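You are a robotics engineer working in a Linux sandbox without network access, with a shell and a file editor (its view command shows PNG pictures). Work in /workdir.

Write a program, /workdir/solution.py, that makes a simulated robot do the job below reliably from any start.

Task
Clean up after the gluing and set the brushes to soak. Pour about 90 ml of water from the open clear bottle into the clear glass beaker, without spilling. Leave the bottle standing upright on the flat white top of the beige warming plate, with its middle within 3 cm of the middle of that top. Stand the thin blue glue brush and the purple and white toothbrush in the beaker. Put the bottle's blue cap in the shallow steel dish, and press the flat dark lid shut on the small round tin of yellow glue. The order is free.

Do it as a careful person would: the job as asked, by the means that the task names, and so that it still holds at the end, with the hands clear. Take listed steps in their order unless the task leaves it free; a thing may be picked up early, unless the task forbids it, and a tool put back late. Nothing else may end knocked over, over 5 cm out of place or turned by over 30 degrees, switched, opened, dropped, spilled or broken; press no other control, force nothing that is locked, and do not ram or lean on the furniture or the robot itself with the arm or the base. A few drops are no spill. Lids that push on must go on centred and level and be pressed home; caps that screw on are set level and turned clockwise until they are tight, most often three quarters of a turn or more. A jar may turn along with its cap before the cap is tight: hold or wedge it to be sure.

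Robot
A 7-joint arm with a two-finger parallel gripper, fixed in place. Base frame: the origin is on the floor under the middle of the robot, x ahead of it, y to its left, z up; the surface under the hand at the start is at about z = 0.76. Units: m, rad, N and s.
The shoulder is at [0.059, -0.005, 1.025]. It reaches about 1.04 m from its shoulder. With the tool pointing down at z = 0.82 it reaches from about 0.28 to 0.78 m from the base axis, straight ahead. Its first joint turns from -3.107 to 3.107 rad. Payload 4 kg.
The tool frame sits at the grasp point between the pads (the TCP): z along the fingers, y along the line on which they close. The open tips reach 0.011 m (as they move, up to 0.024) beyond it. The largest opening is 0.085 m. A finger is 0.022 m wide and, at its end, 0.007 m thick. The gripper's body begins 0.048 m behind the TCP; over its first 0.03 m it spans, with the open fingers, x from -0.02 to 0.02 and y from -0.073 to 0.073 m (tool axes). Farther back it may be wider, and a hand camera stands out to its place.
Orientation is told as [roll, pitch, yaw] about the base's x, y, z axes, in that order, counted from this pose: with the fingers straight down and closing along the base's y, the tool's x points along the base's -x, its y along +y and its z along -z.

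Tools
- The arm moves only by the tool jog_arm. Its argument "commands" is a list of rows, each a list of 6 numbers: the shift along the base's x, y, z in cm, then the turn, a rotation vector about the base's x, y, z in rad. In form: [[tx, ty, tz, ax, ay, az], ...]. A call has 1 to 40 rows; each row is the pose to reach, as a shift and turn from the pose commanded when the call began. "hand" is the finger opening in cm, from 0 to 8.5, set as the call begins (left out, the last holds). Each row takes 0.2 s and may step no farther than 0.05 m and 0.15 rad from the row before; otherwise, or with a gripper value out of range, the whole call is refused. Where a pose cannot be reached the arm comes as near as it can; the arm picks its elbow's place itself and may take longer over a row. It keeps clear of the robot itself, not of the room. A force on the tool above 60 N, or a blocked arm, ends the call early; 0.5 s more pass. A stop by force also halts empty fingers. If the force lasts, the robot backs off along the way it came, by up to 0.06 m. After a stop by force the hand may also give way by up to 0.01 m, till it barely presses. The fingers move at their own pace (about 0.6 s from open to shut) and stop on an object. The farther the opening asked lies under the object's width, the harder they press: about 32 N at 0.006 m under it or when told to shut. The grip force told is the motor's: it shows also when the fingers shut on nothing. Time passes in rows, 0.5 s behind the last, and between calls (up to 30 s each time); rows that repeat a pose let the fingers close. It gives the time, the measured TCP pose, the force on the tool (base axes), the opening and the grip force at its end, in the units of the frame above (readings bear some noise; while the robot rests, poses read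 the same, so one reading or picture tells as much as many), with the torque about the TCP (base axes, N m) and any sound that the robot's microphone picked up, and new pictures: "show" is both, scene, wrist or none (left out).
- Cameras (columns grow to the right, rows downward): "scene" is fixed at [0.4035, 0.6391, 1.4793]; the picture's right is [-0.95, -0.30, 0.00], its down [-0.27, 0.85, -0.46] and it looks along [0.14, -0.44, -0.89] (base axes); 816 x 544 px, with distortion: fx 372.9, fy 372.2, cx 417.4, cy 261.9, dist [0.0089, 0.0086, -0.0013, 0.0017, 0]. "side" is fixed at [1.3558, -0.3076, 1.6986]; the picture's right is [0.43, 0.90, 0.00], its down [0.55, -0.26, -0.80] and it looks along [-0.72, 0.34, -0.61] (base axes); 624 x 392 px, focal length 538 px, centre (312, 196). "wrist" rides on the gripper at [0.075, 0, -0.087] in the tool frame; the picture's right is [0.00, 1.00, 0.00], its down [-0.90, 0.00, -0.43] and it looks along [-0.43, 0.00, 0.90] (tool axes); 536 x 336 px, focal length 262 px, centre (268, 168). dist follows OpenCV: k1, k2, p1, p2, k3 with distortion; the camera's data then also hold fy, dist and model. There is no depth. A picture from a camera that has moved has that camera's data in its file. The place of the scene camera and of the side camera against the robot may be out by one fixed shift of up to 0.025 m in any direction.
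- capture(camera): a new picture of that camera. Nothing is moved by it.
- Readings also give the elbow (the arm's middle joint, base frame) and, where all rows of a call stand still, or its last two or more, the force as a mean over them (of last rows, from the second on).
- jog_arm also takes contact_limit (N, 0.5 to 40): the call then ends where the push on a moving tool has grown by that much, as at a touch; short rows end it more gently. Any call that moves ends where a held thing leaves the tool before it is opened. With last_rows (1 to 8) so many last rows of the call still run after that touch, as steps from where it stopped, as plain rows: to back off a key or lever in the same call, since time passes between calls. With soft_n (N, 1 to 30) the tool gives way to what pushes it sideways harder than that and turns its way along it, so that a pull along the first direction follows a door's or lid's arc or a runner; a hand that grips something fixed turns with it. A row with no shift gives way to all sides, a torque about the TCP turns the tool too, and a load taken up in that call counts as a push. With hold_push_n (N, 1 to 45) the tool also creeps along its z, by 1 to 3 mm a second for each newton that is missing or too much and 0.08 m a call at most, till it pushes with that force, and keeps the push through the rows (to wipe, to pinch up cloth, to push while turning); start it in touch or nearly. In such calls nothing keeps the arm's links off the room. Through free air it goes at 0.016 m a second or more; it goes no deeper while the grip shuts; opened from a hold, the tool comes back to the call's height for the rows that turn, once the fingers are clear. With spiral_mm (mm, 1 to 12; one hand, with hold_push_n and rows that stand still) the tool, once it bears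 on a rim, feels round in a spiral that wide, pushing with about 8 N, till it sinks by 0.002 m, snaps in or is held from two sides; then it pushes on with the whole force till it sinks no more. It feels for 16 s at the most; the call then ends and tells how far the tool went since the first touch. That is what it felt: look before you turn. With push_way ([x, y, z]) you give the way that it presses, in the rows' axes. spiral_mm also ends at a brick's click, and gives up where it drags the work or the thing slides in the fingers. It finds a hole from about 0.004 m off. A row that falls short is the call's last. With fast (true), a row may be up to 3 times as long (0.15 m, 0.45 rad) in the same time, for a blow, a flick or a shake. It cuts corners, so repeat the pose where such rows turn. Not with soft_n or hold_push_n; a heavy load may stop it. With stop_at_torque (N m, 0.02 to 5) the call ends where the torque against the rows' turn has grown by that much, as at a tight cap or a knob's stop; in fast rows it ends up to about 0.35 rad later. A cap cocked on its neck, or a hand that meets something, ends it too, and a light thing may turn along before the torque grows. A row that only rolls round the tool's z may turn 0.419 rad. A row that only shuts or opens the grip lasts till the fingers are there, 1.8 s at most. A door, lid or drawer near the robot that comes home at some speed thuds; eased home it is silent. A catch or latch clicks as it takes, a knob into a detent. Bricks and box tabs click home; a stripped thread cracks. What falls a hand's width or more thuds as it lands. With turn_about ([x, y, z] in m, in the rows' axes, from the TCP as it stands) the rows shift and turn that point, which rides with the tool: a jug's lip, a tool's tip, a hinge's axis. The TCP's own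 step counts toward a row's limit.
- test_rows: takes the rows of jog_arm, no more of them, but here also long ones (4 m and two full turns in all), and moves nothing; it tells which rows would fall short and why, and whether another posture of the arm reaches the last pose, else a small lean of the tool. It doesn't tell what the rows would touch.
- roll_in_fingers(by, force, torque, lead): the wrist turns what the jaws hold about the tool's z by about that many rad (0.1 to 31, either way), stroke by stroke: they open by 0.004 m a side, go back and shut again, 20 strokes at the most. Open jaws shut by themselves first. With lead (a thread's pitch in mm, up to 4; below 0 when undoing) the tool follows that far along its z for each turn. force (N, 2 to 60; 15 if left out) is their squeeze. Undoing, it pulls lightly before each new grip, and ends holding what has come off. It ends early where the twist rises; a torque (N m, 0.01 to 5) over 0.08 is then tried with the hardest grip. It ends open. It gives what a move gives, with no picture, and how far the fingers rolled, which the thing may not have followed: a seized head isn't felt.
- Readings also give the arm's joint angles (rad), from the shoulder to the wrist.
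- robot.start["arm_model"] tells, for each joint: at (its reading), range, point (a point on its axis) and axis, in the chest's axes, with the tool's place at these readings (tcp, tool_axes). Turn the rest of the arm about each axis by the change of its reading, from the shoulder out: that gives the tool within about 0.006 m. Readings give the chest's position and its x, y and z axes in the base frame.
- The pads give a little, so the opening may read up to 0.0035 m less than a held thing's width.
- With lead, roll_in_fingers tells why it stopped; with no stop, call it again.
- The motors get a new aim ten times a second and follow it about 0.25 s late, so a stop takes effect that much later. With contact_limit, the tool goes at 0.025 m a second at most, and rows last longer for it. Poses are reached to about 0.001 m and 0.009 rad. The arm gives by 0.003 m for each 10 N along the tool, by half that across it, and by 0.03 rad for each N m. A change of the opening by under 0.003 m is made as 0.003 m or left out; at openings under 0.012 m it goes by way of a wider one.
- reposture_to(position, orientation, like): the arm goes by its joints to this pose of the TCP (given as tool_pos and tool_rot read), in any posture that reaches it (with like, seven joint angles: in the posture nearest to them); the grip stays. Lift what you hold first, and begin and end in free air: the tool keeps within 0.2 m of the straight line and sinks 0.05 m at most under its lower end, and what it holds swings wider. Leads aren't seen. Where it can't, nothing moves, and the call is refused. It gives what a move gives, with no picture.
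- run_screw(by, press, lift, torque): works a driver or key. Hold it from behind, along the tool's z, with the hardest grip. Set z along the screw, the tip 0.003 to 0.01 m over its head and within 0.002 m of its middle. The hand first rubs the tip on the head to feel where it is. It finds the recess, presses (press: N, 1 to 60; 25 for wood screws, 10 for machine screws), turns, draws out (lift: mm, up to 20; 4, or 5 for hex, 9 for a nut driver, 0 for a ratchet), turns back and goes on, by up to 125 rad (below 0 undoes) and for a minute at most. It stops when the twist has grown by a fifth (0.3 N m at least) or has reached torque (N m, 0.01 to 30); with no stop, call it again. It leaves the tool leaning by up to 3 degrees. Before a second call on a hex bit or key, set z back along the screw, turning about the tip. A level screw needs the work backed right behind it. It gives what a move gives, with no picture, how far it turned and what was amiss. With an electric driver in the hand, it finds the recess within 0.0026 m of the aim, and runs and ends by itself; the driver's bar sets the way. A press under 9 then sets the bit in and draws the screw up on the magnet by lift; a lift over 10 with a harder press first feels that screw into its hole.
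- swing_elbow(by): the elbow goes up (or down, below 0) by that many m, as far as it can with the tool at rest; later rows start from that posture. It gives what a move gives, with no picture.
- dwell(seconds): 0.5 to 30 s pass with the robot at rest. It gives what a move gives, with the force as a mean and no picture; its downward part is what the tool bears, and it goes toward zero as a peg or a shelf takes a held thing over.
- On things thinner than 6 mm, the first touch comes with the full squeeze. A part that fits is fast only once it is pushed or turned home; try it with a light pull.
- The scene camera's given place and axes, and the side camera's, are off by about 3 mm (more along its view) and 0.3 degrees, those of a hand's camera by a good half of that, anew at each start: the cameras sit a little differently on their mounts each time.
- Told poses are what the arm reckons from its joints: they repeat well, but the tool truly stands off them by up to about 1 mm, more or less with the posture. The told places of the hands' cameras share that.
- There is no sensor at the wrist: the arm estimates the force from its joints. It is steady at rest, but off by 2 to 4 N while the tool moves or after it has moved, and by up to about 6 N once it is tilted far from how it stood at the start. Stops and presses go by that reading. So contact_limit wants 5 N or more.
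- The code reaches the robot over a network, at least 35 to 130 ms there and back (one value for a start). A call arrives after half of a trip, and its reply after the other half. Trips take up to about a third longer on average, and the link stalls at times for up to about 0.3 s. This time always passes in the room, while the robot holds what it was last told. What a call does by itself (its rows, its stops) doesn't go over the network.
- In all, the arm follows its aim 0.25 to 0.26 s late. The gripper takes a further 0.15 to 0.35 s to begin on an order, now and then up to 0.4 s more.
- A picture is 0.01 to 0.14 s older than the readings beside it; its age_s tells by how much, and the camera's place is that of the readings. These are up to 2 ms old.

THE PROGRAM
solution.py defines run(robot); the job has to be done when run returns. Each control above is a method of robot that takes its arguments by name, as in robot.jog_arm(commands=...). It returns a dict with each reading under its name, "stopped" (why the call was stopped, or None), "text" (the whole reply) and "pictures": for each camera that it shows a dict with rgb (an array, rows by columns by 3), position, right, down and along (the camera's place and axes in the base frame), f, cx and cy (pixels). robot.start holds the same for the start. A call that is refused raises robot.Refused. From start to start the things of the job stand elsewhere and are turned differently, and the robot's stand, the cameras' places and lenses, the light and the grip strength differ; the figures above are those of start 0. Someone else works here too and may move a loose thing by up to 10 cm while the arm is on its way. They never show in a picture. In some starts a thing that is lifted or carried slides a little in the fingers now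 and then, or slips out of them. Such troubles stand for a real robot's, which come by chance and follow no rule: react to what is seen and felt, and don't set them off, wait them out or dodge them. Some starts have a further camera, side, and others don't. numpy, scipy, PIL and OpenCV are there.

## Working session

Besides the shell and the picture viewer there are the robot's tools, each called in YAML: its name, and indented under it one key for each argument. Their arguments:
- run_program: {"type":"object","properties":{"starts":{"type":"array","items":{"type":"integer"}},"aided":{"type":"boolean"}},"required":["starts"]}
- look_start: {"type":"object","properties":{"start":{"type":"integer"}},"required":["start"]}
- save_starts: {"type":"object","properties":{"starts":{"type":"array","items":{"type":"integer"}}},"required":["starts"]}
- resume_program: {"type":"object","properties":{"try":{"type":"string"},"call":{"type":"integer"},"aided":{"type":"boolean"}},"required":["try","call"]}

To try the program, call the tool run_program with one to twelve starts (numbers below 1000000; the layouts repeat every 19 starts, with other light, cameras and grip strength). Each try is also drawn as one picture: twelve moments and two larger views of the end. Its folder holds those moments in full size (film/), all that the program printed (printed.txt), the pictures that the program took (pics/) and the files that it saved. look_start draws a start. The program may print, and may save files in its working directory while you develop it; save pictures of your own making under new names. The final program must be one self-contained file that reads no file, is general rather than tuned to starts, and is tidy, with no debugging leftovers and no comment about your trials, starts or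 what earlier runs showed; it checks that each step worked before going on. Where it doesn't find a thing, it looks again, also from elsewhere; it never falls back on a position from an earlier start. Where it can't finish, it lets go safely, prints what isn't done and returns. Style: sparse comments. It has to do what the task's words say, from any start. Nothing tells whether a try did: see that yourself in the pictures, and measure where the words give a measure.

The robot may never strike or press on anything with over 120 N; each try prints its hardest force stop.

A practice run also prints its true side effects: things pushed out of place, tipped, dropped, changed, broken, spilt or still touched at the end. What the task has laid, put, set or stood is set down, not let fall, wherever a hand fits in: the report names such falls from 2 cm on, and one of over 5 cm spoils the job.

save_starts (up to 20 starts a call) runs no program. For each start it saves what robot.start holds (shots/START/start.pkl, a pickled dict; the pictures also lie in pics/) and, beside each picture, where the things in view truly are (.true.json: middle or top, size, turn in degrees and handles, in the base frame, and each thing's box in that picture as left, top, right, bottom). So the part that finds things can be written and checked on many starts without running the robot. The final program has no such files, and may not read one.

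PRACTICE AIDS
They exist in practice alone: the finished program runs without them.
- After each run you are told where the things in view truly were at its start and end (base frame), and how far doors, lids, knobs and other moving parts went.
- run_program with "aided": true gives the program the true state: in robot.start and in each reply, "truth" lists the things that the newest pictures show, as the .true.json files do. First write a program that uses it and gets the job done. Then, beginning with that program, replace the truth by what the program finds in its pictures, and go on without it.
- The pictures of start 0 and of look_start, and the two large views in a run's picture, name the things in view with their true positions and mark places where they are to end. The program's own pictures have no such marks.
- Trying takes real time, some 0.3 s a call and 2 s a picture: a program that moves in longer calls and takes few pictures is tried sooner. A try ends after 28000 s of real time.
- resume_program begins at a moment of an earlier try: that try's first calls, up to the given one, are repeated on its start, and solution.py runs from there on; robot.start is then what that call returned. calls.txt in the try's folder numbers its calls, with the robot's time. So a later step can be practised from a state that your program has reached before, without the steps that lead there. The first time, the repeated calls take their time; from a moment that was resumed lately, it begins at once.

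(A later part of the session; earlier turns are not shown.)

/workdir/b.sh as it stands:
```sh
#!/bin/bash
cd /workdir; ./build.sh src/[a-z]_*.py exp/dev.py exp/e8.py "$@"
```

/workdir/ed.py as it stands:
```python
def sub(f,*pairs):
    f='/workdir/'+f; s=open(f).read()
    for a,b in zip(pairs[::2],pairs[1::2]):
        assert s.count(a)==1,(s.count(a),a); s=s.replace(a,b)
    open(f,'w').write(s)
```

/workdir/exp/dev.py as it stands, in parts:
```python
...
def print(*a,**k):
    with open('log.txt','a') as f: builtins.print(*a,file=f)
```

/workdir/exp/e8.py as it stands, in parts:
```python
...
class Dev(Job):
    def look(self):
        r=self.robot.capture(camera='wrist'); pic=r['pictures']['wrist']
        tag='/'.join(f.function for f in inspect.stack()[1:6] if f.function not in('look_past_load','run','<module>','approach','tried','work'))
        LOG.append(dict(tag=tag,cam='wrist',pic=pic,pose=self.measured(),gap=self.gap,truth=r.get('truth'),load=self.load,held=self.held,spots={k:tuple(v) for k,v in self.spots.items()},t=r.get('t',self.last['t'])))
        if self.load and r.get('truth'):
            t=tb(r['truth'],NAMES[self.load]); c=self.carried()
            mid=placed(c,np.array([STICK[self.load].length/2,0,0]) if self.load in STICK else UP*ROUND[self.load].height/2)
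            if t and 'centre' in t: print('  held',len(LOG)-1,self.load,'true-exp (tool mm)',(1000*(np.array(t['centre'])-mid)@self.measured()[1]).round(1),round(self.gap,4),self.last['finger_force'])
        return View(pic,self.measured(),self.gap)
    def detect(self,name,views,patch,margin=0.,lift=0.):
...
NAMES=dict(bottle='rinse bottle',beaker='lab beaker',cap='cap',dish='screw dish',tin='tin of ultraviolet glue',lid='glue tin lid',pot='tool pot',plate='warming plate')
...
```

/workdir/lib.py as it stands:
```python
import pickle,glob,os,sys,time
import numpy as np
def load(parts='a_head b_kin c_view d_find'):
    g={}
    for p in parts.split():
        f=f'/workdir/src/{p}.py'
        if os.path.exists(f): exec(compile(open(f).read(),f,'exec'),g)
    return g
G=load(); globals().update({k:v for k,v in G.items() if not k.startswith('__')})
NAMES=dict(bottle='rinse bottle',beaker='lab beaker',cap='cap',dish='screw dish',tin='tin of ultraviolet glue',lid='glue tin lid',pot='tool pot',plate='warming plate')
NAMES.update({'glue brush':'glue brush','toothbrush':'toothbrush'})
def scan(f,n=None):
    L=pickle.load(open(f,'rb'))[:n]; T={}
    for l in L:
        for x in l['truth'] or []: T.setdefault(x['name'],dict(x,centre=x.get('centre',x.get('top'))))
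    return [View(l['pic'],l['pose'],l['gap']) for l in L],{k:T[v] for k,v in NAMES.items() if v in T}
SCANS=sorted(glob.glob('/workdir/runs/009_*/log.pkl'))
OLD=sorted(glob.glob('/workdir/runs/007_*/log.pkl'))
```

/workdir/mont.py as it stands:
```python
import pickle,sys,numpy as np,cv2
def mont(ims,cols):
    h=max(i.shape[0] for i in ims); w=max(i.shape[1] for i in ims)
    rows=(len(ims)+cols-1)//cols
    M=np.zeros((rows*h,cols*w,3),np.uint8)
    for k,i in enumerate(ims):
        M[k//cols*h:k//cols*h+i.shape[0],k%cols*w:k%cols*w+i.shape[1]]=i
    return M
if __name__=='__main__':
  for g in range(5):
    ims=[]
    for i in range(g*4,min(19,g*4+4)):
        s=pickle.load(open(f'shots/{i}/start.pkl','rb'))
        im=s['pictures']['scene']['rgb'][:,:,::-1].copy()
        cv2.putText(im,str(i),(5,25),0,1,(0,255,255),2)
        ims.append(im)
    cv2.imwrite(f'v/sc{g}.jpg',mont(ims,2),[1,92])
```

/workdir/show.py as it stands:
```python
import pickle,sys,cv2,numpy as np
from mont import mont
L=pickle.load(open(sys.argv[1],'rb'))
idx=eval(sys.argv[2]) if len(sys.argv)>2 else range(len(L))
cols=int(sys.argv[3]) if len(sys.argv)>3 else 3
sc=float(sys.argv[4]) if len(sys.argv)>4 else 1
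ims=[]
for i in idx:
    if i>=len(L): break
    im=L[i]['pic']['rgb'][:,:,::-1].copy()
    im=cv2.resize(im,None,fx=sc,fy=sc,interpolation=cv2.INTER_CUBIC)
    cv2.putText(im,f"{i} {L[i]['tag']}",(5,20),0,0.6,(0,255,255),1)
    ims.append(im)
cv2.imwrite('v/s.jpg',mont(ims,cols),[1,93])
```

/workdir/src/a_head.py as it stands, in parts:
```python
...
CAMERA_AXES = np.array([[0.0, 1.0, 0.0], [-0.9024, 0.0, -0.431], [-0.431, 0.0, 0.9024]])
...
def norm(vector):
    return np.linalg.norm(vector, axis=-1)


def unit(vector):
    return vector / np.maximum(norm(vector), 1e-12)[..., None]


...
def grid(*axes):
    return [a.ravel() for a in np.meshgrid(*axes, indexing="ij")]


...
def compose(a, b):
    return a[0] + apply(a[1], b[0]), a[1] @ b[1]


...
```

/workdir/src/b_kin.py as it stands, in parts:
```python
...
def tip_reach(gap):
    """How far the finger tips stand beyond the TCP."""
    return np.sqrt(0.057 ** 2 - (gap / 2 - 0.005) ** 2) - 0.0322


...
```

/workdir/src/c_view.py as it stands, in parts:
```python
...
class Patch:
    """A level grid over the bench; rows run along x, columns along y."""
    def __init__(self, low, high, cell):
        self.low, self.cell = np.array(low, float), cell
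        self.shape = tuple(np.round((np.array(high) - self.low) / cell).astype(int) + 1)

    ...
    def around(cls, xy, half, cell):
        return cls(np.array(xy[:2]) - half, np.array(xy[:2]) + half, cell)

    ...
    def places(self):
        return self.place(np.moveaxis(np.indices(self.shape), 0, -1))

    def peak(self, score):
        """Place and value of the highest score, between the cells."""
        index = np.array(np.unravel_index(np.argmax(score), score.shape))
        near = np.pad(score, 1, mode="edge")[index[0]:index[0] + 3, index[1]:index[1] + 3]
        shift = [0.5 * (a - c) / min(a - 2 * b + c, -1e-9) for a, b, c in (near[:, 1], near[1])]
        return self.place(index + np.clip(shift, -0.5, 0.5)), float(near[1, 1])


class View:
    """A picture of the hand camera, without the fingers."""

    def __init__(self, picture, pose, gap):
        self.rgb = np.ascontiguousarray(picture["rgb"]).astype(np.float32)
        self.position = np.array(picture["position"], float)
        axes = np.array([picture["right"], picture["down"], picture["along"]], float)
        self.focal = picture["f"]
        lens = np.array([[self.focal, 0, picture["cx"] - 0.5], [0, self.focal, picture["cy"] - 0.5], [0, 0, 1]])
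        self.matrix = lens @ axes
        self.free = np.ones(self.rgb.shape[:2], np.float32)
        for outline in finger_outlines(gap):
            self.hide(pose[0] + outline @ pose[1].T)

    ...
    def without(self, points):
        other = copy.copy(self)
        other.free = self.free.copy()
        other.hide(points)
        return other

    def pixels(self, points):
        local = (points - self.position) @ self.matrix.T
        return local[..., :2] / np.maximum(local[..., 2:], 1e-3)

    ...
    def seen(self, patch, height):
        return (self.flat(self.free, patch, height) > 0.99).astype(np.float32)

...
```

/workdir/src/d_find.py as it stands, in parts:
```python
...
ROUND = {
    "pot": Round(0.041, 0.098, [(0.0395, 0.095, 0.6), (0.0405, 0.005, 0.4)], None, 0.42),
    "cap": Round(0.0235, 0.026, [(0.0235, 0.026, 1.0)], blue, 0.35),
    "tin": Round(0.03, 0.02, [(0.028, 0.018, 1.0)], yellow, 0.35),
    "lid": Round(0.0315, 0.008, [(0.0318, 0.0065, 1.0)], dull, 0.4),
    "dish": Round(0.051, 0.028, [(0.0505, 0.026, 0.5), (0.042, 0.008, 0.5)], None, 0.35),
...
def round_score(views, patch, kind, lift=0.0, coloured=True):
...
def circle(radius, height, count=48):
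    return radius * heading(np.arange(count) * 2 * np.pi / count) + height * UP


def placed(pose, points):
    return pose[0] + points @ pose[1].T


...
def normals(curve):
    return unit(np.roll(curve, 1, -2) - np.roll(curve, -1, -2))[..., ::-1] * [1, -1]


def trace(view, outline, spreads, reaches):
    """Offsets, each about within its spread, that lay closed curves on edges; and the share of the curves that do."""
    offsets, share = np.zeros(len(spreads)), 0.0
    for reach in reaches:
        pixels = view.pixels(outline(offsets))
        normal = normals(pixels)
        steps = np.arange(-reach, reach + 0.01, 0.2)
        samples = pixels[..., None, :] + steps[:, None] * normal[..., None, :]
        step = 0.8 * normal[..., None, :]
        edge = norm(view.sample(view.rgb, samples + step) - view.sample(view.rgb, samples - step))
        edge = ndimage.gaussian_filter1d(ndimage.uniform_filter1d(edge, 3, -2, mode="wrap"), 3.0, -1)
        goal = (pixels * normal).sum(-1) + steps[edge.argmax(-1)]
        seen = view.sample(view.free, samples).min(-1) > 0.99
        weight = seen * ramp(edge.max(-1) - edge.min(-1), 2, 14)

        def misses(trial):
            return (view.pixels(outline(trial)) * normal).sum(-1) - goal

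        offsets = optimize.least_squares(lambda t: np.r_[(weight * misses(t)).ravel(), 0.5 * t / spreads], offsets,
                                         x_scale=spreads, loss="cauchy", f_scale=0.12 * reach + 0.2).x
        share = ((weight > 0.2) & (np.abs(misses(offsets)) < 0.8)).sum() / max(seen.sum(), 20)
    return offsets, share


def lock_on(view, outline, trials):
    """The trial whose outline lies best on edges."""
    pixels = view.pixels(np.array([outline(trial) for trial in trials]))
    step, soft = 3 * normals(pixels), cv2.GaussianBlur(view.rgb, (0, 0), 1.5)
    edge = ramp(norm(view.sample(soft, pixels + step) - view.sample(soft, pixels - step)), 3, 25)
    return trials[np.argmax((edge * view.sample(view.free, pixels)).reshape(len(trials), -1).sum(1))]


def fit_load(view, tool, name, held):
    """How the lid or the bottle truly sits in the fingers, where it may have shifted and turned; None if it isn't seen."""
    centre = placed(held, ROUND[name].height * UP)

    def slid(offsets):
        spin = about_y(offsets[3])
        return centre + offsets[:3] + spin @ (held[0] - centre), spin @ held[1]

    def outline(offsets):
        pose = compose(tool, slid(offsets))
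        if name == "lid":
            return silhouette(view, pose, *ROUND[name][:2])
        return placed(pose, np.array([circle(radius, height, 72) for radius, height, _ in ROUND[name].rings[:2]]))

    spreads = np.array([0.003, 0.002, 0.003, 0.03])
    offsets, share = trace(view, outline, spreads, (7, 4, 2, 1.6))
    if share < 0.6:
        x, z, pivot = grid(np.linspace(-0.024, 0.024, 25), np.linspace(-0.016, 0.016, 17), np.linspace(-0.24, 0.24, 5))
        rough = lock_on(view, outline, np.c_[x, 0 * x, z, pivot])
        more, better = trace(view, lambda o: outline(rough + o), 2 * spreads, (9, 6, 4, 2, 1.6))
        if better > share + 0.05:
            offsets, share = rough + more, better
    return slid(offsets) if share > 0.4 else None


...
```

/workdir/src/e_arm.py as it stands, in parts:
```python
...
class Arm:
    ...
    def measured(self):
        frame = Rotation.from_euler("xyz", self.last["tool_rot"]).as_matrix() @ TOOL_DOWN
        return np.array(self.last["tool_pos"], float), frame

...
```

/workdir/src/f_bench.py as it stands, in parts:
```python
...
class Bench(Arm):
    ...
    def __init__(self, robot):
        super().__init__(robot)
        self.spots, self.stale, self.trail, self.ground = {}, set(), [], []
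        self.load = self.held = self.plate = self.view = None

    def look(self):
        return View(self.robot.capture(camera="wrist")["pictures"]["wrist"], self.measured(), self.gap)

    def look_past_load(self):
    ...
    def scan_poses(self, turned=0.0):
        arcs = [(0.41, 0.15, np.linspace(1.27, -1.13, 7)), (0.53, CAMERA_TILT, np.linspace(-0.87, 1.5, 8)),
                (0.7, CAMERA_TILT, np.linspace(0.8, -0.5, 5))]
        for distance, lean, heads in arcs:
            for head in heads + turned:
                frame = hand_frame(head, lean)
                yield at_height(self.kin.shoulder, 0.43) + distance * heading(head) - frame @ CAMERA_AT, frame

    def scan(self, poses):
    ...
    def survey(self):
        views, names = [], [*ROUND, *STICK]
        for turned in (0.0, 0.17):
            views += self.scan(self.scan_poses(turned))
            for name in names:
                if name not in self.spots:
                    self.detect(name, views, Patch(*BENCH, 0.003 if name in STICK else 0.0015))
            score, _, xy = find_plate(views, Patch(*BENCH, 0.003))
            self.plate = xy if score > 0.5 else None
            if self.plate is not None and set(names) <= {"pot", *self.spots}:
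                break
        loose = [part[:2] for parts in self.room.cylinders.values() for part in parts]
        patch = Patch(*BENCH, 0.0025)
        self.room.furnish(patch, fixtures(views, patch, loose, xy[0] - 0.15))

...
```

```bash
cd /workdir && python3 - <<'E'
import pickle,glob
for f in sorted(glob.glob('runs/012*/log.pkl'))+sorted(glob.glob('runs/009*/log.pkl')):
    L=pickle.load(open(f,'rb')); p=L[0]['pic']; print(f,{k:v for k,v in p.items() if k not in('rgb','position','right','down','along')},p['rgb'].shape)
import collections
for n in range(19):
    s=pickle.load(open(f'shots/{n}/start.pkl','rb')); p=s['pictures']['wrist']; print(n,{k:v for k,v in p.items() if k not in('rgb','position','right','down','along')})
E
grep -E "held (2[2-4]|4[3-4]) " runs/012_start*/log.txt; python3 show.py runs/012_start96/log.pkl "[22,23,43,45,47,49]" 3 1.2
```

```text
runs/012_start102/log.pkl {'f': 262.4, 'cx': 268.0, 'cy': 168.0, 'age_s': 0.051} (336, 536, 3)
runs/012_start107/log.pkl {'f': 262.4, 'cx': 268.0, 'cy': 168.0, 'age_s': 0.042} (336, 536, 3)
runs/012_start95/log.pkl {'f': 262.4, 'cx': 268.0, 'cy': 168.0, 'age_s': 0.049} (336, 536, 3)
runs/012_start96/log.pkl {'f': 262.4, 'cx': 268.0, 'cy': 168.0, 'age_s': 0.116} (336, 536, 3)
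runs/009_start57/log.pkl {'f': 262.4, 'cx': 268.0, 'cy': 168.0, 'age_s': 0.035} (336, 536, 3)
runs/009_start63/log.pkl {'f': 262.4, 'cx': 268.0, 'cy': 168.0, 'age_s': 0.048} (336, 536, 3)
runs/009_start64/log.pkl {'f': 262.4, 'cx': 268.0, 'cy': 168.0, 'age_s': 0.047} (336, 536, 3)
runs/009_start66/log.pkl {'f': 262.4, 'cx': 268.0, 'cy': 168.0, 'age_s': 0.033} (336, 536, 3)
runs/009_start71/log.pkl {'f': 262.4, 'cx': 268.0, 'cy': 168.0, 'age_s': 0.088} (336, 536, 3)
runs/009_start72/log.pkl {'f': 262.4, 'cx': 268.0, 'cy': 168.0, 'age_s': 0.07} (336, 536, 3)
runs/009_start75/log.pkl {'f': 262.4, 'cx': 268.0, 'cy': 168.0, 'age_s': 0.05} (336, 536, 3)
0 {'f': 262.4, 'cx': 268.0, 'cy': 168.0, 'age_s': 0.034}
1 {'f': 262.4, 'cx': 268.0, 'cy': 168.0, 'age_s': 0.115}
2 {'f': 262.4, 'cx': 268.0, 'cy': 168.0, 'age_s': 0.04}
3 {'f': 262.4, 'cx': 268.0, 'cy': 168.0, 'age_s': 0.022}
4 {'f': 262.4, 'cx': 268.0, 'cy': 168.0, 'age_s': 0.051}
5 {'f': 262.4, 'cx': 268.0, 'cy': 168.0, 'age_s': 0.044}
6 {'f': 262.4, 'cx': 268.0, 'cy': 168.0, 'age_s': 0.018}
7 {'f': 262.4, 'cx': 268.0, 'cy': 168.0, 'age_s': 0.043}
8 {'f': 262.4, 'cx': 268.0, 'cy': 168.0, 'age_s': 0.041}
9 {'f': 262.4, 'cx': 268.0, 'cy': 168.0, 'age_s': 0.035}
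10 {'f': 262.4, 'cx': 268.0, 'cy': 168.0, 'age_s': 0.045}
11 {'f': 262.4, 'cx': 268.0, 'cy': 168.0, 'age_s': 0.038}
12 {'f': 262.4, 'cx': 268.0, 'cy': 168.0, 'age_s': 0.026}
13 {'f': 262.4, 'cx': 268.0, 'cy': 168.0, 'age_s': 0.042}
14 {'f': 262.4, 'cx': 268.0, 'cy': 168.0, 'age_s': 0.053}
15 {'f': 262.4, 'cx': 268.0, 'cy': 168.0, 'age_s': 0.128}
16 {'f': 262.4, 'cx': 268.0, 'cy': 168.0, 'age_s': 0.1}
17 {'f': 262.4, 'cx': 268.0, 'cy': 168.0, 'age_s': 0.047}
18 {'f': 262.4, 'cx': 268.0, 'cy': 168.0, 'age_s': 0.022}
runs/012_start102/log.txt:  held 22 bottle true-exp (tool mm) [ 1.  -0.1  1. ] 0.0692 21.6
runs/012_start102/log.txt:  held 23 bottle true-exp (tool mm) [ 2.3 -0.6 -4.2] 0.0692 21.8
runs/012_start102/log.txt:  held 24 bottle true-exp (tool mm) [ 2.6  0.2 -4.1] 0.0692 21.7
runs/012_start102/log.txt:  held 43 bottle true-exp (tool mm) [ 1.4 -0.6 -5.2] 0.0692 21.8
runs/012_start102/log.txt:  held 44 bottle true-exp (tool mm) [ 1.4 -0.6 -5.2] 0.0692 21.8
runs/012_start107/log.txt:  held 22 bottle true-exp (tool mm) [1.4 0.5 2.1] 0.0684 36.4
runs/012_start107/log.txt:  held 23 bottle true-exp (tool mm) [ 3.8  0.7 -2.8] 0.0684 35.8
runs/012_start107/log.txt:  held 24 bottle true-exp (tool mm) [ 2.3  0.9 -2.9] 0.0684 36.7
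runs/012_start107/log.txt:  held 43 bottle true-exp (tool mm) [ 2.9  0.1 -3.5] 0.0684 36.4
runs/012_start107/log.txt:  held 44 bottle true-exp (tool mm) [ 2.9  0.1 -3.5] 0.0684 36.4
runs/012_start95/log.txt:  held 22 bottle true-exp (tool mm) [-0.3  0.3 -0.6] 0.0684 23.9
runs/012_start95/log.txt:  held 23 bottle true-exp (tool mm) [-0.2  1.5  0.3] 0.0684 23.5
runs/012_start95/log.txt:  held 24 bottle true-exp (tool mm) [-0.8  0.5 -0.6] 0.0684 23.7
runs/012_start95/log.txt:  held 43 bottle true-exp (tool mm) [-0.3  0.6 -0.2] 0.0684 24.3
runs/012_start95/log.txt:  held 44 bottle true-exp (tool mm) [-0.3  0.6 -0.2] 0.0684 24.3
runs/012_start96/log.txt:  held 22 bottle true-exp (tool mm) [-0.   0.1 -0. ] 0.0698 37.8
runs/012_start96/log.txt:  held 23 bottle true-exp (tool mm) [-0.5  0.3 -0.9] 0.0698 38.0
runs/012_start96/log.txt:  held 24 bottle true-exp (tool mm) [-0.5  0.4 -0.8] 0.0698 36.8
runs/012_start96/log.txt:  held 43 bottle true-exp (tool mm) [-6.5  0.2 -8.6] 0.0698 36.8
runs/012_start96/log.txt:  held 44 bottle true-exp (tool mm) [ 0.3 -1.8  5.9] 0.0698 37.7
```

View /workdir/v/s.jpg

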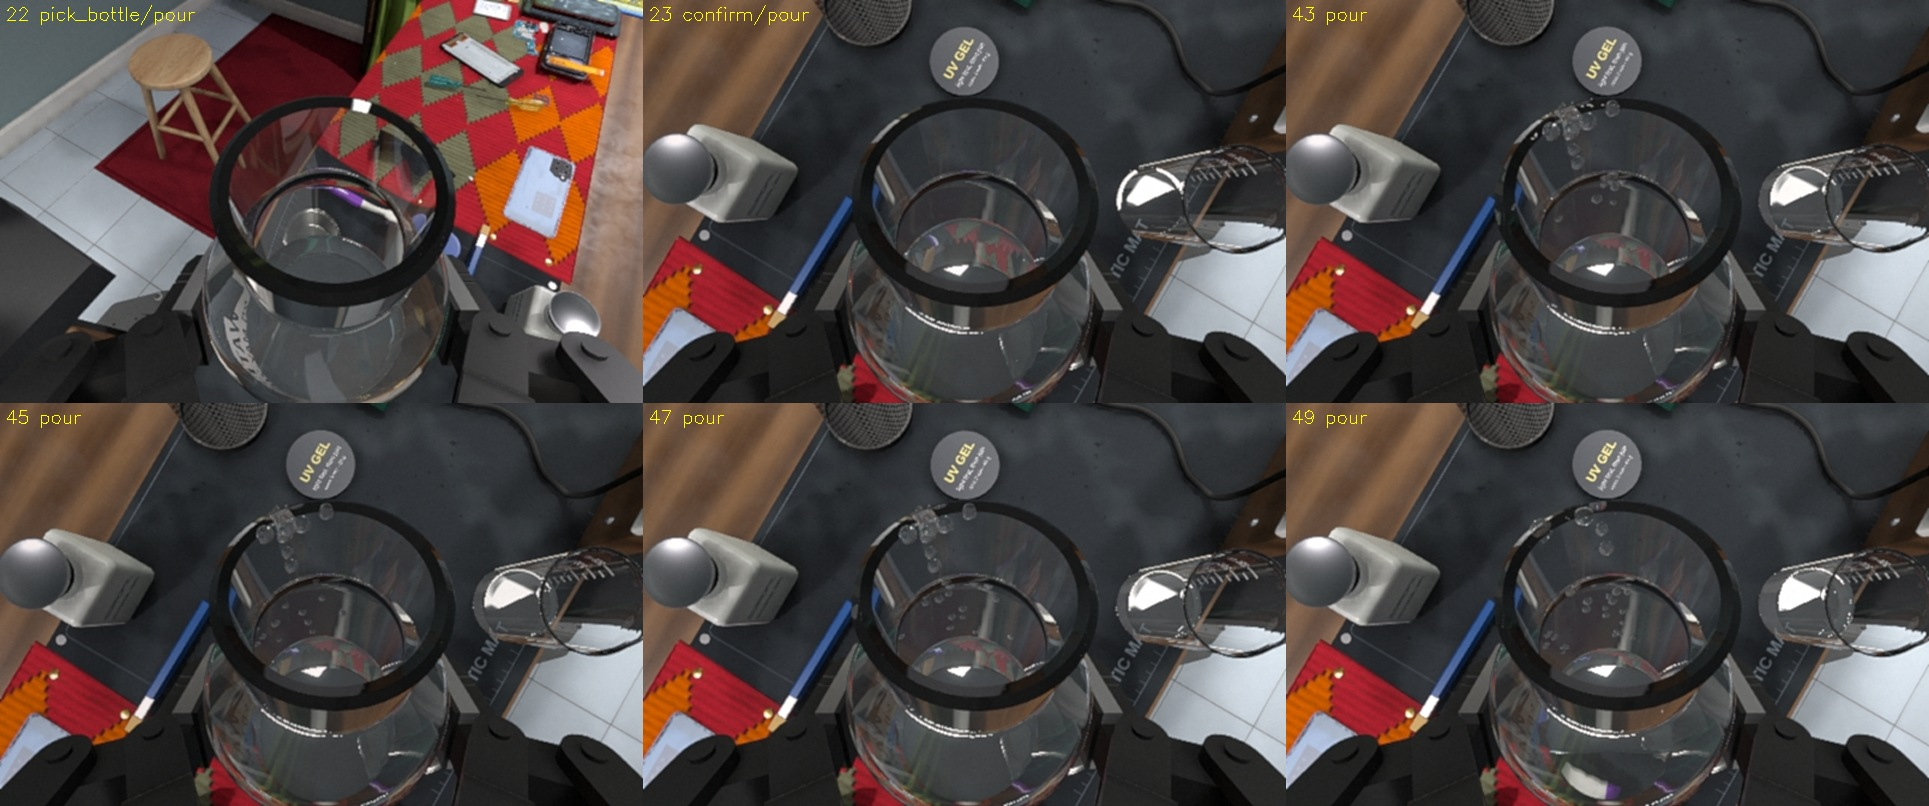

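```bash
cd /workdir && cat > t16.py <<'E'
from lib import *
from mont import mont
ims=[]
for s in (95,102,96,107):
    L=pickle.load(open(f'runs/012_start{s}/log.pkl','rb'))[:20]
    A=np.array([l['pic']['rgb'] for l in L]).astype(np.float32); m=A.mean(0)
    v=View(L[0]['pic'],L[0]['pose'],L[0]['gap']); gap=L[0]['gap']; tip=tip_reach(gap)
    im=cv2.resize(np.clip(m[170:,100:436,::-1]*2.2,0,255).astype(np.uint8),None,fx=2.8,fy=2.8,interpolation=cv2.INTER_CUBIC)
    for sg in (-1,1):
        P=np.array([(.011,sg*(gap/2+.007),tip-.035),(.011,sg*(gap/2+.007),tip),(.011,sg*gap/2,tip),(-.011,sg*gap/2,tip),(-.011,sg*gap/2,tip-.035)])
        for p in v.pixels(placed(L[0]['pose'],P)): cv2.circle(im,tuple(np.round((p-[100,170]+.5)*2.8-.5).astype(int)),2,(0,255,0),-1)
    ims.append(im); print(gap)
cv2.imwrite('v/s.jpg',mont(ims,2),[1,93])
E
python3 t16.py
```

```text
0.0851
0.0851
0.0853
0.0851
```

View /workdir/v/s.jpg

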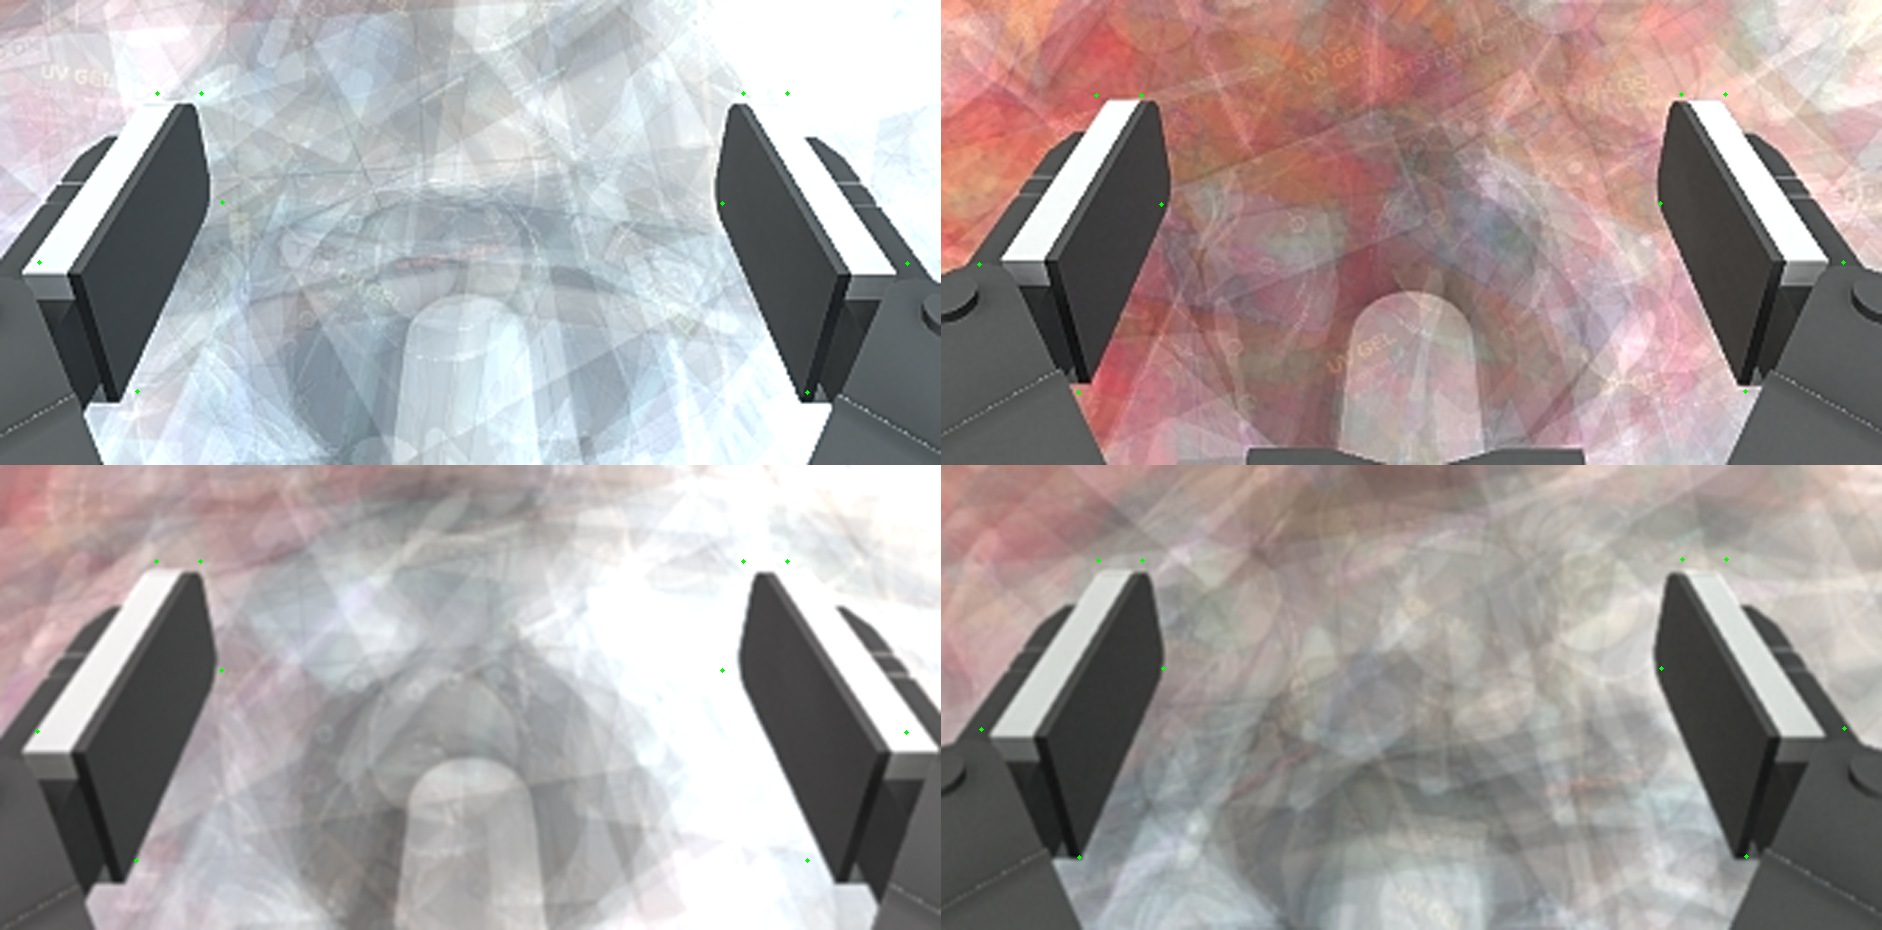

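```bash
cd /workdir && python3 - <<'E'
from ed import sub
sub('src/d_find.py','''    return unit(np.roll(curve, 1, -2) - np.roll(curve, -1, -2))[..., ::-1] * [1, -1]
''','''    return unit(np.gradient(curve, axis=-2))[..., ::-1] * [1, -1]
''','ndimage.uniform_filter1d(edge, 3, -2, mode="wrap")','ndimage.uniform_filter1d(edge, 3, -2)','that lay closed curves on edges','that lay curves on edges')
sub('src/c_view.py','''    def __init__(self, picture, pose, gap):
        self.rgb = np.ascontiguousarray(picture["rgb"]).astype(np.float32)
        self.position = np.array(picture["position"], float)
''','''    def __init__(self, picture, pose, gap, mount=(0.0, 0.0, 0.0)):
        self.shot = picture, pose, gap
        self.rgb = np.ascontiguousarray(picture["rgb"]).astype(np.float32)
        self.position = picture["position"] + pose[1] @ mount
''')
E
cat > t17.py <<'E'
from lib import *
from mont import mont
import copy
def segs(gap,g):
    tip,h=tip_reach(gap)+g[0],gap/2+g[1]; w=.011+g[2]; a=h+.0015+g[3]; b=h+.007+g[4]; w2=.011+g[5]; rear=tip-.0375+g[6]
    E=[[(.007,h,tip),(-.007,h,tip)],[(-w,h,tip-.005),(-w,h,tip-.034)],[(w2,a,tip-.004),(w2,a,tip-.034)],[(w2,b,tip-.012),(w2,b,tip-.034)],[(w2,a+.001,rear),(w2,b-.001,rear)]]
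    return np.array([np.linspace(*e,16)*[1,s,1] for e in E for s in(-1,1)])
M=[]
for f in sorted(glob.glob('runs/012*/log.pkl'))+SCANS+OLD:
    L=pickle.load(open(f,'rb'))[:15]; v=View(L[0]['pic'],L[0]['pose'],L[0]['gap']); v.rgb=np.mean([l['pic']['rgb'] for l in L],0).astype(np.float32); v.free[:]=1; M.append((f,v,L[0]['pose'],np.mean([l['gap'] for l in L])))
g=np.zeros(7); D=np.zeros((len(M),3))
def fit(v,pose,gap,g):
    S=segs(gap,g); out=lambda o: placed(pose,S-o@CAMERA_AXES)
    T=np.stack(grid(np.linspace(-.005,.005,11),np.linspace(-.005,.005,11),np.linspace(-.012,.012,13)),-1)
    r=lock_on(v,out,T); o,sh=trace(v,lambda o:out(r+o),np.array([.003,.003,.006]),(3,2,1.6)); return r+o,sh
for it in range(4):
    R=[fit(v,p,gp,g) for f,v,p,gp in M]; D=np.array([r[0] for r in R]); D0=D-np.median(D,0)*(it<3)*0
    G=[trace(v,lambda o:placed(p,segs(gp,g+o)-d@CAMERA_AXES),np.full(7,.001),(2.4,1.6))[0] for (f,v,p,gp),d in zip(M,D0)]
    g=g+np.median(G,0); print((g*1000).round(2),(np.std(G,0)*1000).round(2),(D.mean(0)*1000).round(2))
for (f,v,p,gp),(d,sh) in zip(M,R): print(f,(d*1000).round(1),round(sh,2))
ims=[]
for (f,v,p,gp),d in list(zip(M,D))[:4]:
    im=cv2.resize(np.clip(v.rgb[170:,100:436,::-1]*1.8,0,255).astype(np.uint8),None,fx=2.8,fy=2.8,interpolation=cv2.INTER_CUBIC)
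    for q in v.pixels(placed(p,segs(gp,g)-d@CAMERA_AXES)).reshape(-1,2): cv2.circle(im,tuple(np.round((q-[100,170]+.5)*2.8-.5).astype(int)),1,(0,255,0),-1)
    ims.append(im)
cv2.imwrite('v/s.jpg',mont(ims,2),[1,93])
E
python3 t17.py
```

```text
[-0.02  0.1  -0.07 -0.01 -0.37 -0.1   0.12] [0.13 0.08 0.13 0.22 0.24 0.4  0.25] [ 0.13  0.4  -1.18]
[-0.02  0.1  -0.04 -0.05 -0.35 -0.09  0.12] [0.05 0.03 0.05 0.09 0.08 0.1  0.14] [ 0.13  0.44 -1.23]
[ 0.    0.1  -0.04 -0.05 -0.35 -0.1   0.11] [0.05 0.02 0.06 0.09 0.08 0.1  0.14] [ 0.13  0.45 -1.23]
[ 0.    0.11 -0.02 -0.05 -0.36 -0.11  0.09] [0.06 0.03 0.06 0.09 0.08 0.1  0.14] [ 0.13  0.45 -1.22]
runs/012_start102/log.pkl [-0.4  0.3 -5.3] 1.0
runs/012_start107/log.pkl [ 0.7 -0.6 -4.1] 1.0
runs/012_start95/log.pkl [ 1.6  0.3 -0.8] 1.0
runs/012_start96/log.pkl [-0.9  0.9  3. ] 1.0
/workdir/runs/009_start57/log.pkl [ 0.4  0.6 -0.5] 0.9
/workdir/runs/009_start63/log.pkl [ 0.4 -0.2 -4.7] 0.9
/workdir/runs/009_start64/log.pkl [-1.2  1.2 -3.8] 1.0
/workdir/runs/009_start66/log.pkl [-0.7 -1.   0.8] 1.0
/workdir/runs/009_start71/log.pkl [ 0.1  1.2 -0.3] 1.0
/workdir/runs/009_start72/log.pkl [ 0.  -0.5 -0.7] 1.0
/workdir/runs/009_start75/log.pkl [1.5 1.1 0.7] 1.0
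/workdir/runs/007_start19/log.pkl [ 1.   0.7 -2.4] 1.0
/workdir/runs/007_start20/log.pkl [-0.5  1.8  2.3] 0.9
/workdir/runs/007_start21/log.pkl [ 0.8 -0.2 -1.1] 1.0
/workdir/runs/007_start22/log.pkl [-1.   1.1 -1.2] 0.9
```

View /workdir/v/s.jpg

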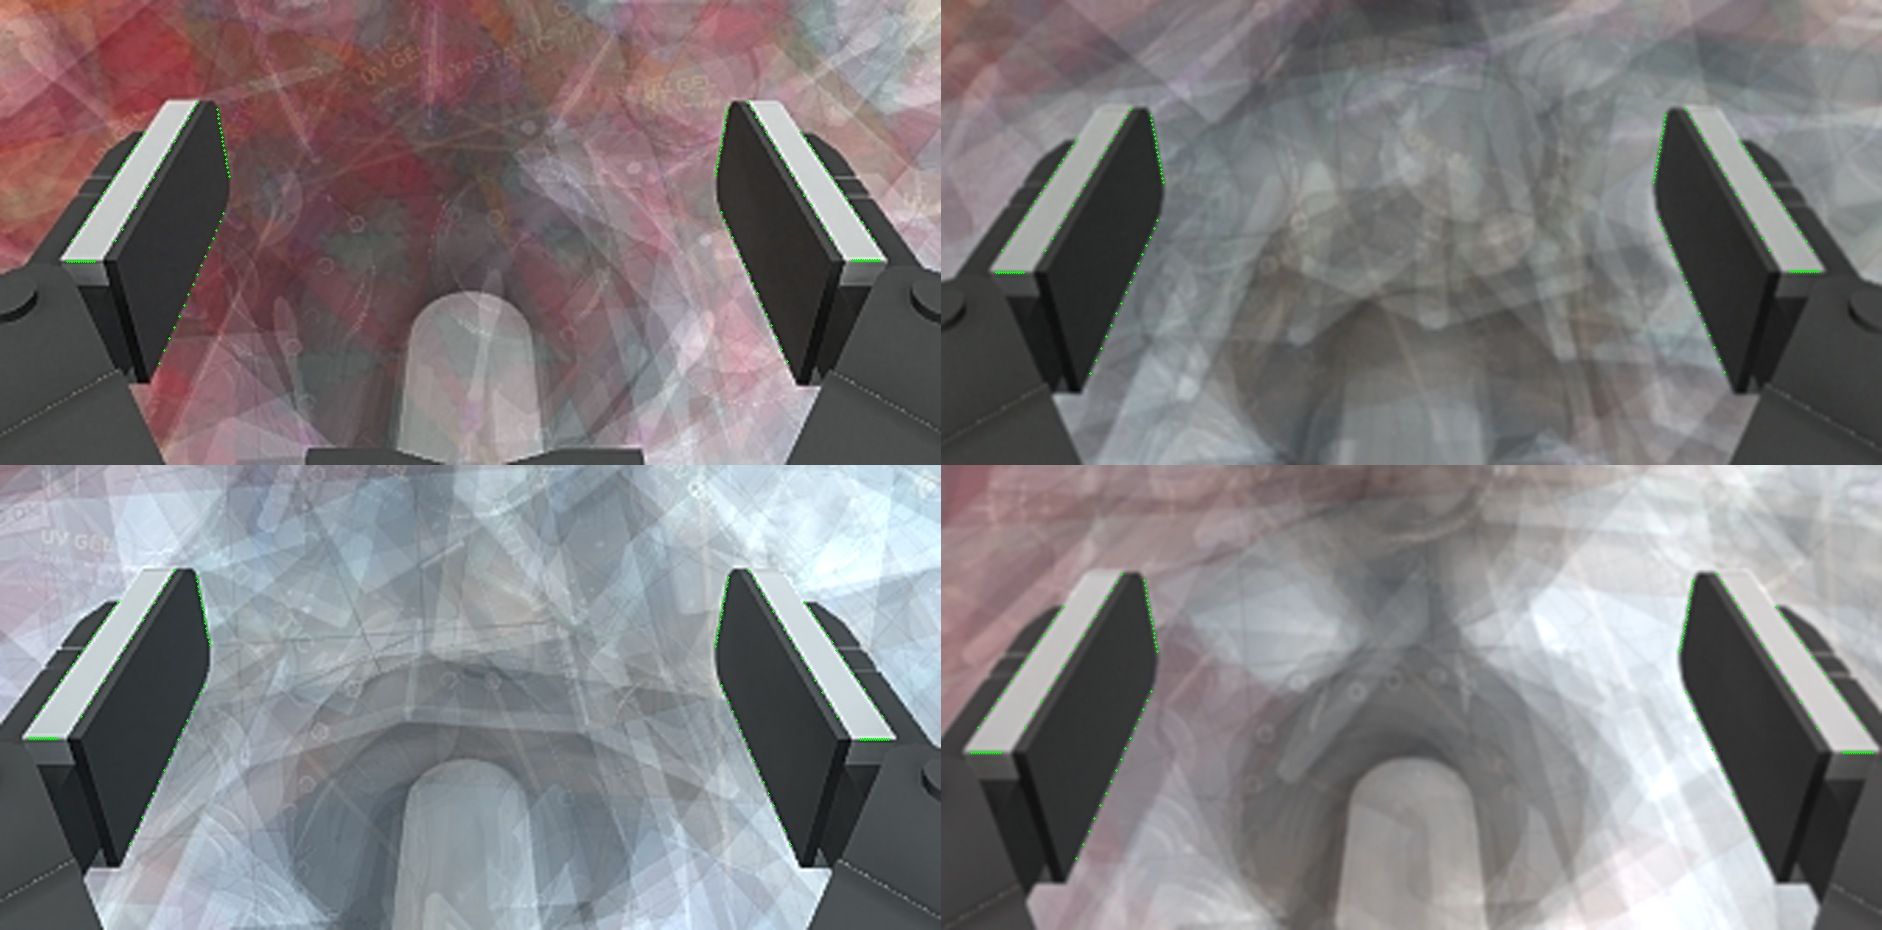

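```bash
cd /workdir && python3 - <<'E'
from ed import sub
sub('src/d_find.py','''def fit_load(view''','''def mount_error(views):
    """How far the camera sits off its told place, in the tool's axes, by the edges of the pads in the mean of the views."""
    picture, pose, gap = views[0].shot
    mean = View(dict(picture, rgb=np.mean([view.rgb for view in views], 0)), pose, gap)
    mean.free[:] = 1
    ends = np.array([[(7, 0.1, 0), (-7, 0.1, 0)], [(-11, 0.1, -5), (-11, 0.1, -34)], [(10.9, 1.55, -4), (10.9, 1.55, -34)],
                     [(10.9, 6.75, -12), (10.9, 6.75, -34)], [(10.9, 2.5, -37.4), (10.9, 5.8, -37.4)]]) / 1000
    edges = np.linspace(ends[:, 0], ends[:, 1], 16, axis=1) + [0, gap / 2, tip_reach(gap)]

    def outline(offsets):
        return placed(pose, np.r_[edges, edges * [1, -1, 1]] - offsets @ CAMERA_AXES)

    aside = np.linspace(-0.005, 0.005, 11)
    rough = lock_on(mean, outline, np.stack(grid(aside, aside, np.linspace(-0.012, 0.012, 13)), -1))
    more, share = trace(mean, lambda o: outline(rough + o), np.array([0.003, 0.003, 0.006]), (3, 2, 1.6))
    return (rough + more) @ CAMERA_AXES * (share > 0.6)


def fit_load(view''')
sub('src/f_bench.py','''        self.load = self.held = self.plate = self.view = None
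''','''        self.load = self.held = self.plate = self.view = None
        self.mount = np.zeros(3)
''','self.measured(), self.gap)\n','self.measured(), self.gap, self.mount)\n',
'''            views += self.scan(self.scan_poses(turned))
''','''            views += self.scan(self.scan_poses(turned))
            self.mount = mount_error(views)
            views = [View(*view.shot, self.mount) for view in views]
''')
sub('exp/e8.py','return View(pic,self.measured(),self.gap)','return View(pic,self.measured(),self.gap,self.mount)')
E
cat >> lib.py <<'E'
def log(f):
    """log entries with calibrated views l['v'] and truth dict l['T']"""
    L=pickle.load(open(f if '/' in f else glob.glob(f'/workdir/runs/*_start{f}/log.pkl')[-1],'rb'))
    m=mount_error([View(l['pic'],l['pose'],l['gap']) for l in L[:20] if l['gap']>.084]); inv={v:k for k,v in NAMES.items()}
    for l in L:
        l['v']=View(l['pic'],l['pose'],l['gap'],m); l['T']={inv[x['name']]:dict(x,centre=np.array(x.get('centre',x.get('top')))) for x in l['truth'] or [] if x['name'] in inv}
    return L
E
cat > t18.py <<'E'
from lib import *
import json
for f in sorted(glob.glob('runs/012*/log.pkl'))+SCANS+OLD:
    n=int(f.split('start')[1].split('/')[0]); T0={}
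    for g in glob.glob(f'shots/{n%19}/pics/*.true.json'):
        d=json.load(open(g))
        for x in (d if isinstance(d,list) else d.get('things',d)):
            if 'centre' in x: T0[x['name']]=np.array(x['centre'])
    out=[]
    for i,l in enumerate(pickle.load(open(f,'rb'))[:20]):
        for x in l['truth'] or []:
            if 'centre' in x:
                c=np.array(x['centre']); o=T0.setdefault(x['name'],c)
                if norm(c-o)>.004: out.append((i,x['name'],(c-o).round(3).tolist())); T0[x['name']]=c
    print(n,out)
E
python3 t18.py
```

```text
102 []
107 []
95 []
96 []
57 []
63 []
64 []
66 []
71 []
72 []
75 []
19 []
20 []
21 []
22 []
```

```bash
cd /workdir && cat > t19.py <<'E'
from lib import *
WHO={'pick_bottle':['bottle'],'pour':['beaker'],'soak':['beaker'],'stow_cap':['cap','dish'],'seat_lid':['lid','tin'],'press_lid':['lid'],'bottle_parked':['bottle'],'cap_stowed':['dish','cap'],'tin_shut':['lid'],'soaking':['beaker']}
for s in sys.argv[1:]:
    L=log(s); seen={}
    for i,l in enumerate(L):
        t=l['tag'].split('/')
        if t[0]=='confirm': vs=[l['v']]
        elif t[0]=='inspect' and L[i-1]['tag']==l['tag'] and L[(i+1)%len(L)]['tag']!=l['tag']: vs=[L[i-1]['v'],l['v']]
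        else: continue
        k=next((x for x in t if x in WHO),None)
        if k is None or 'pick_stick' in t: continue
        name=WHO[k][-1 if l['load'] else 0]; T=l['T'].get(name) or (l['T'].get('tin') if name=='lid' else None)
        seen[k,name]=seen.get((k,name),0)+1
        if T is None or seen[k,name]>3: continue
        if l['load']:
            c=np.array(ROUND[l['load']][:2]) if l['load'] in ROUND else None
            if c is not None: vs=[vs[0].without(placed(compose(l['pose'],l['held']),np.r_[circle(c[0]*(.6 if l['load']=='bottle' else 1.05),c[1]),circle(c[0]*1.05,0),circle(c[0]*1.05,c[1]*.66)]))]
        xy=T['centre'][:2]; lift={'bottle_parked':.074,'press_lid':.013,'tin_shut':.013}.get(k,0)
        P=Patch.around(xy,.16,.001); S=round_score(vs,P,ROUND[name],lift); d=norm(P.places()-xy)
        p,a=P.peak(S*(d<.012)); q,b=P.peak(S*(d>.015))
        print(s,i,k,name,'err',((p-xy)*1000).round(1),'score %.2f false %.2f'%(a,b),((q-xy)*1000).round())
E
python3 t19.py 95 96 102 107 | sort -k3,4 -s
```

```text
95 58 bottle_parked bottle err [0.5 0.5] score 0.80 false 0.30 [-25. 142.]
96 52 bottle_parked bottle err [ 0.5 -0. ] score 0.82 false 0.29 [-26. 140.]
102 56 bottle_parked bottle err [-0.1  0.6] score 0.75 false 0.24 [ -44. -129.]
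107 58 bottle_parked bottle err [-0.   0.7] score 0.81 false 0.28 [ 83. 153.]
95 62 cap_stowed dish err [-0.3  0.3] score 0.65 false 0.33 [-13.  -8.]
96 56 cap_stowed dish err [ 0.1 -1.7] score 0.64 false 0.36 [-13.  -8.]
102 60 cap_stowed dish err [-0.4  0.5] score 0.62 false 0.31 [  6. -14.]
107 62 cap_stowed dish err [-0.6 -1. ] score 0.62 false 0.32 [-156.   49.]
95 20 pick_bottle bottle err [ 0.6 -0. ] score 0.62 false 0.38 [90. 28.]
95 21 pick_bottle bottle err [0.7 0.1] score 0.64 false 0.34 [75. 26.]
96 20 pick_bottle bottle err [ 0.1 -0.8] score 0.46 false 0.36 [ 74. -69.]
96 21 pick_bottle bottle err [ 1.  -1.1] score 0.55 false 0.29 [ 16. -32.]
102 20 pick_bottle bottle err [1.2 0.4] score 0.64 false 0.34 [-12.  91.]
102 21 pick_bottle bottle err [0.8 0.2] score 0.66 false 0.33 [33.  7.]
107 20 pick_bottle bottle err [0.9 0.3] score 0.64 false 0.32 [-42.  19.]
107 21 pick_bottle bottle err [1. 0.] score 0.68 false 0.31 [-42.  19.]
95 23 pour beaker err [0.8 1.9] score 0.67 false 0.32 [-37. 139.]
96 23 pour beaker err [ 3.8 -0.9] score 0.60 false 0.36 [ 61. -86.]
102 23 pour beaker err [ 0.3 -1.3] score 0.78 false 0.29 [  -3. -122.]
107 23 pour beaker err [1.6 2.6] score 0.67 false 0.29 [-45.  81.]
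95 65 press_lid lid err [-1.1  0.3] score 0.82 false 0.32 [-4. 17.]
102 63 press_lid lid err [-2.2  2. ] score 0.75 false 0.36 [ -1. -23.]
107 65 press_lid lid err [-1.6  0.6] score 0.87 false 0.50 [-114. -138.]
95 63 seat_lid lid err [-0.7  0.7] score 0.94 false 0.48 [ -60. -140.]
96 64 seat_lid lid err [-0.5 -0.3] score 0.95 false 0.50 [ -61. -141.]
96 66 seat_lid lid err [-0.2 -0.4] score 0.95 false 0.49 [ -59. -141.]
96 156 seat_lid lid err [0.  0.7] score 0.96 false 0.50 [ -57. -141.]
102 61 seat_lid lid err [-0.2  0.4] score 0.94 false 0.47 [ -58. -141.]
107 63 seat_lid lid err [-0.8 -0.6] score 0.87 false 0.40 [109. -13.]
95 64 seat_lid tin err [-0.6  0.2] score 0.97 false 0.34 [-9. 14.]
96 65 seat_lid tin err [-0.2 -0.9] score 0.98 false 0.41 [-9. 12.]
96 67 seat_lid tin err [-0.2 -1.1] score 0.98 false 0.41 [-10.  12.]
96 157 seat_lid tin err [-0.6 -0.9] score 0.98 false 0.43 [-9. 12.]
102 62 seat_lid tin err [-0.4 -0.7] score 0.97 false 0.39 [ -8. -22.]
107 64 seat_lid tin err [0.  0.2] score 0.96 false 0.17 [-5. 15.]
95 69 soak beaker err [-0.6  1.2] score 0.63 false 0.43 [100.  87.]
95 74 soak beaker err [1.  2.5] score 0.57 false 0.54 [95. 37.]
96 69 soak beaker err [ 3.6 -0.3] score 0.61 false 0.50 [11. 88.]
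96 74 soak beaker err [ 1.  -0.5] score 0.47 false 0.49 [ 48. 125.]
102 67 soak beaker err [ 0.9 -1.4] score 0.56 false 0.35 [108.  76.]
102 73 soak beaker err [ 1.3 -2.4] score 0.54 false 0.35 [ 114. -118.]
107 69 soak beaker err [0.2 2.4] score 0.59 false 0.55 [ 99. -11.]
107 74 soak beaker err [1.2 2.7] score 0.59 false 0.42 [-147.  -83.]
95 72 soaking beaker err [1. 2.] score 0.60 false 0.30 [-88. -81.]
95 77 soaking beaker err [0.6 2.8] score 0.47 false 0.30 [-88. -82.]
96 72 soaking beaker err [2.8 0.6] score 0.45 false 0.29 [ 32. 108.]
96 77 soaking beaker err [2.9 0.1] score 0.34 false 0.27 [ 25. 107.]
102 70 soaking beaker err [-0.4 -2. ] score 0.50 false 0.29 [  20. -142.]
102 76 soaking beaker err [-1.  -1.8] score 0.42 false 0.29 [  21. -142.]
107 72 soaking beaker err [-0.2  1. ] score 0.39 false 0.44 [119. -31.]
107 77 soaking beaker err [-0.4  1.5] score 0.29 false 0.42 [119. -33.]
95 59 stow_cap cap err [-0.   0.4] score 0.95 false 0.28 [ -3. -17.]
96 53 stow_cap cap err [ 0.2 -0.2] score 0.96 false 0.23 [22.  1.]
96 63 stow_cap cap err [-3.9  0.1] score 0.86 false 0.30 [24. -5.]
102 57 stow_cap cap err [ 0.1 -0.1] score 0.95 false 0.18 [15.  1.]
107 59 stow_cap cap err [-0.2  0.2] score 0.95 false 0.16 [ -1. -20.]
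95 60 stow_cap dish err [-0.2  0.1] score 0.88 false 0.36 [-13.  -8.]
96 54 stow_cap dish err [0.4 1.3] score 0.83 false 0.34 [-14.  -6.]
102 58 stow_cap dish err [-0.3 -0.8] score 0.81 false 0.34 [ -6. -14.]
107 60 stow_cap dish err [-0.8  0.1] score 0.80 false 0.34 [ -6. -14.]
95 67 tin_shut lid err [0.5 1.5] score 0.70 false 0.46 [-152.   22.]
102 65 tin_shut lid err [ 0.4 -0.4] score 0.66 false 0.39 [-156.   16.]
107 67 tin_shut lid err [-0.9 -0.2] score 0.59 false 0.46 [-109.  -14.]
```

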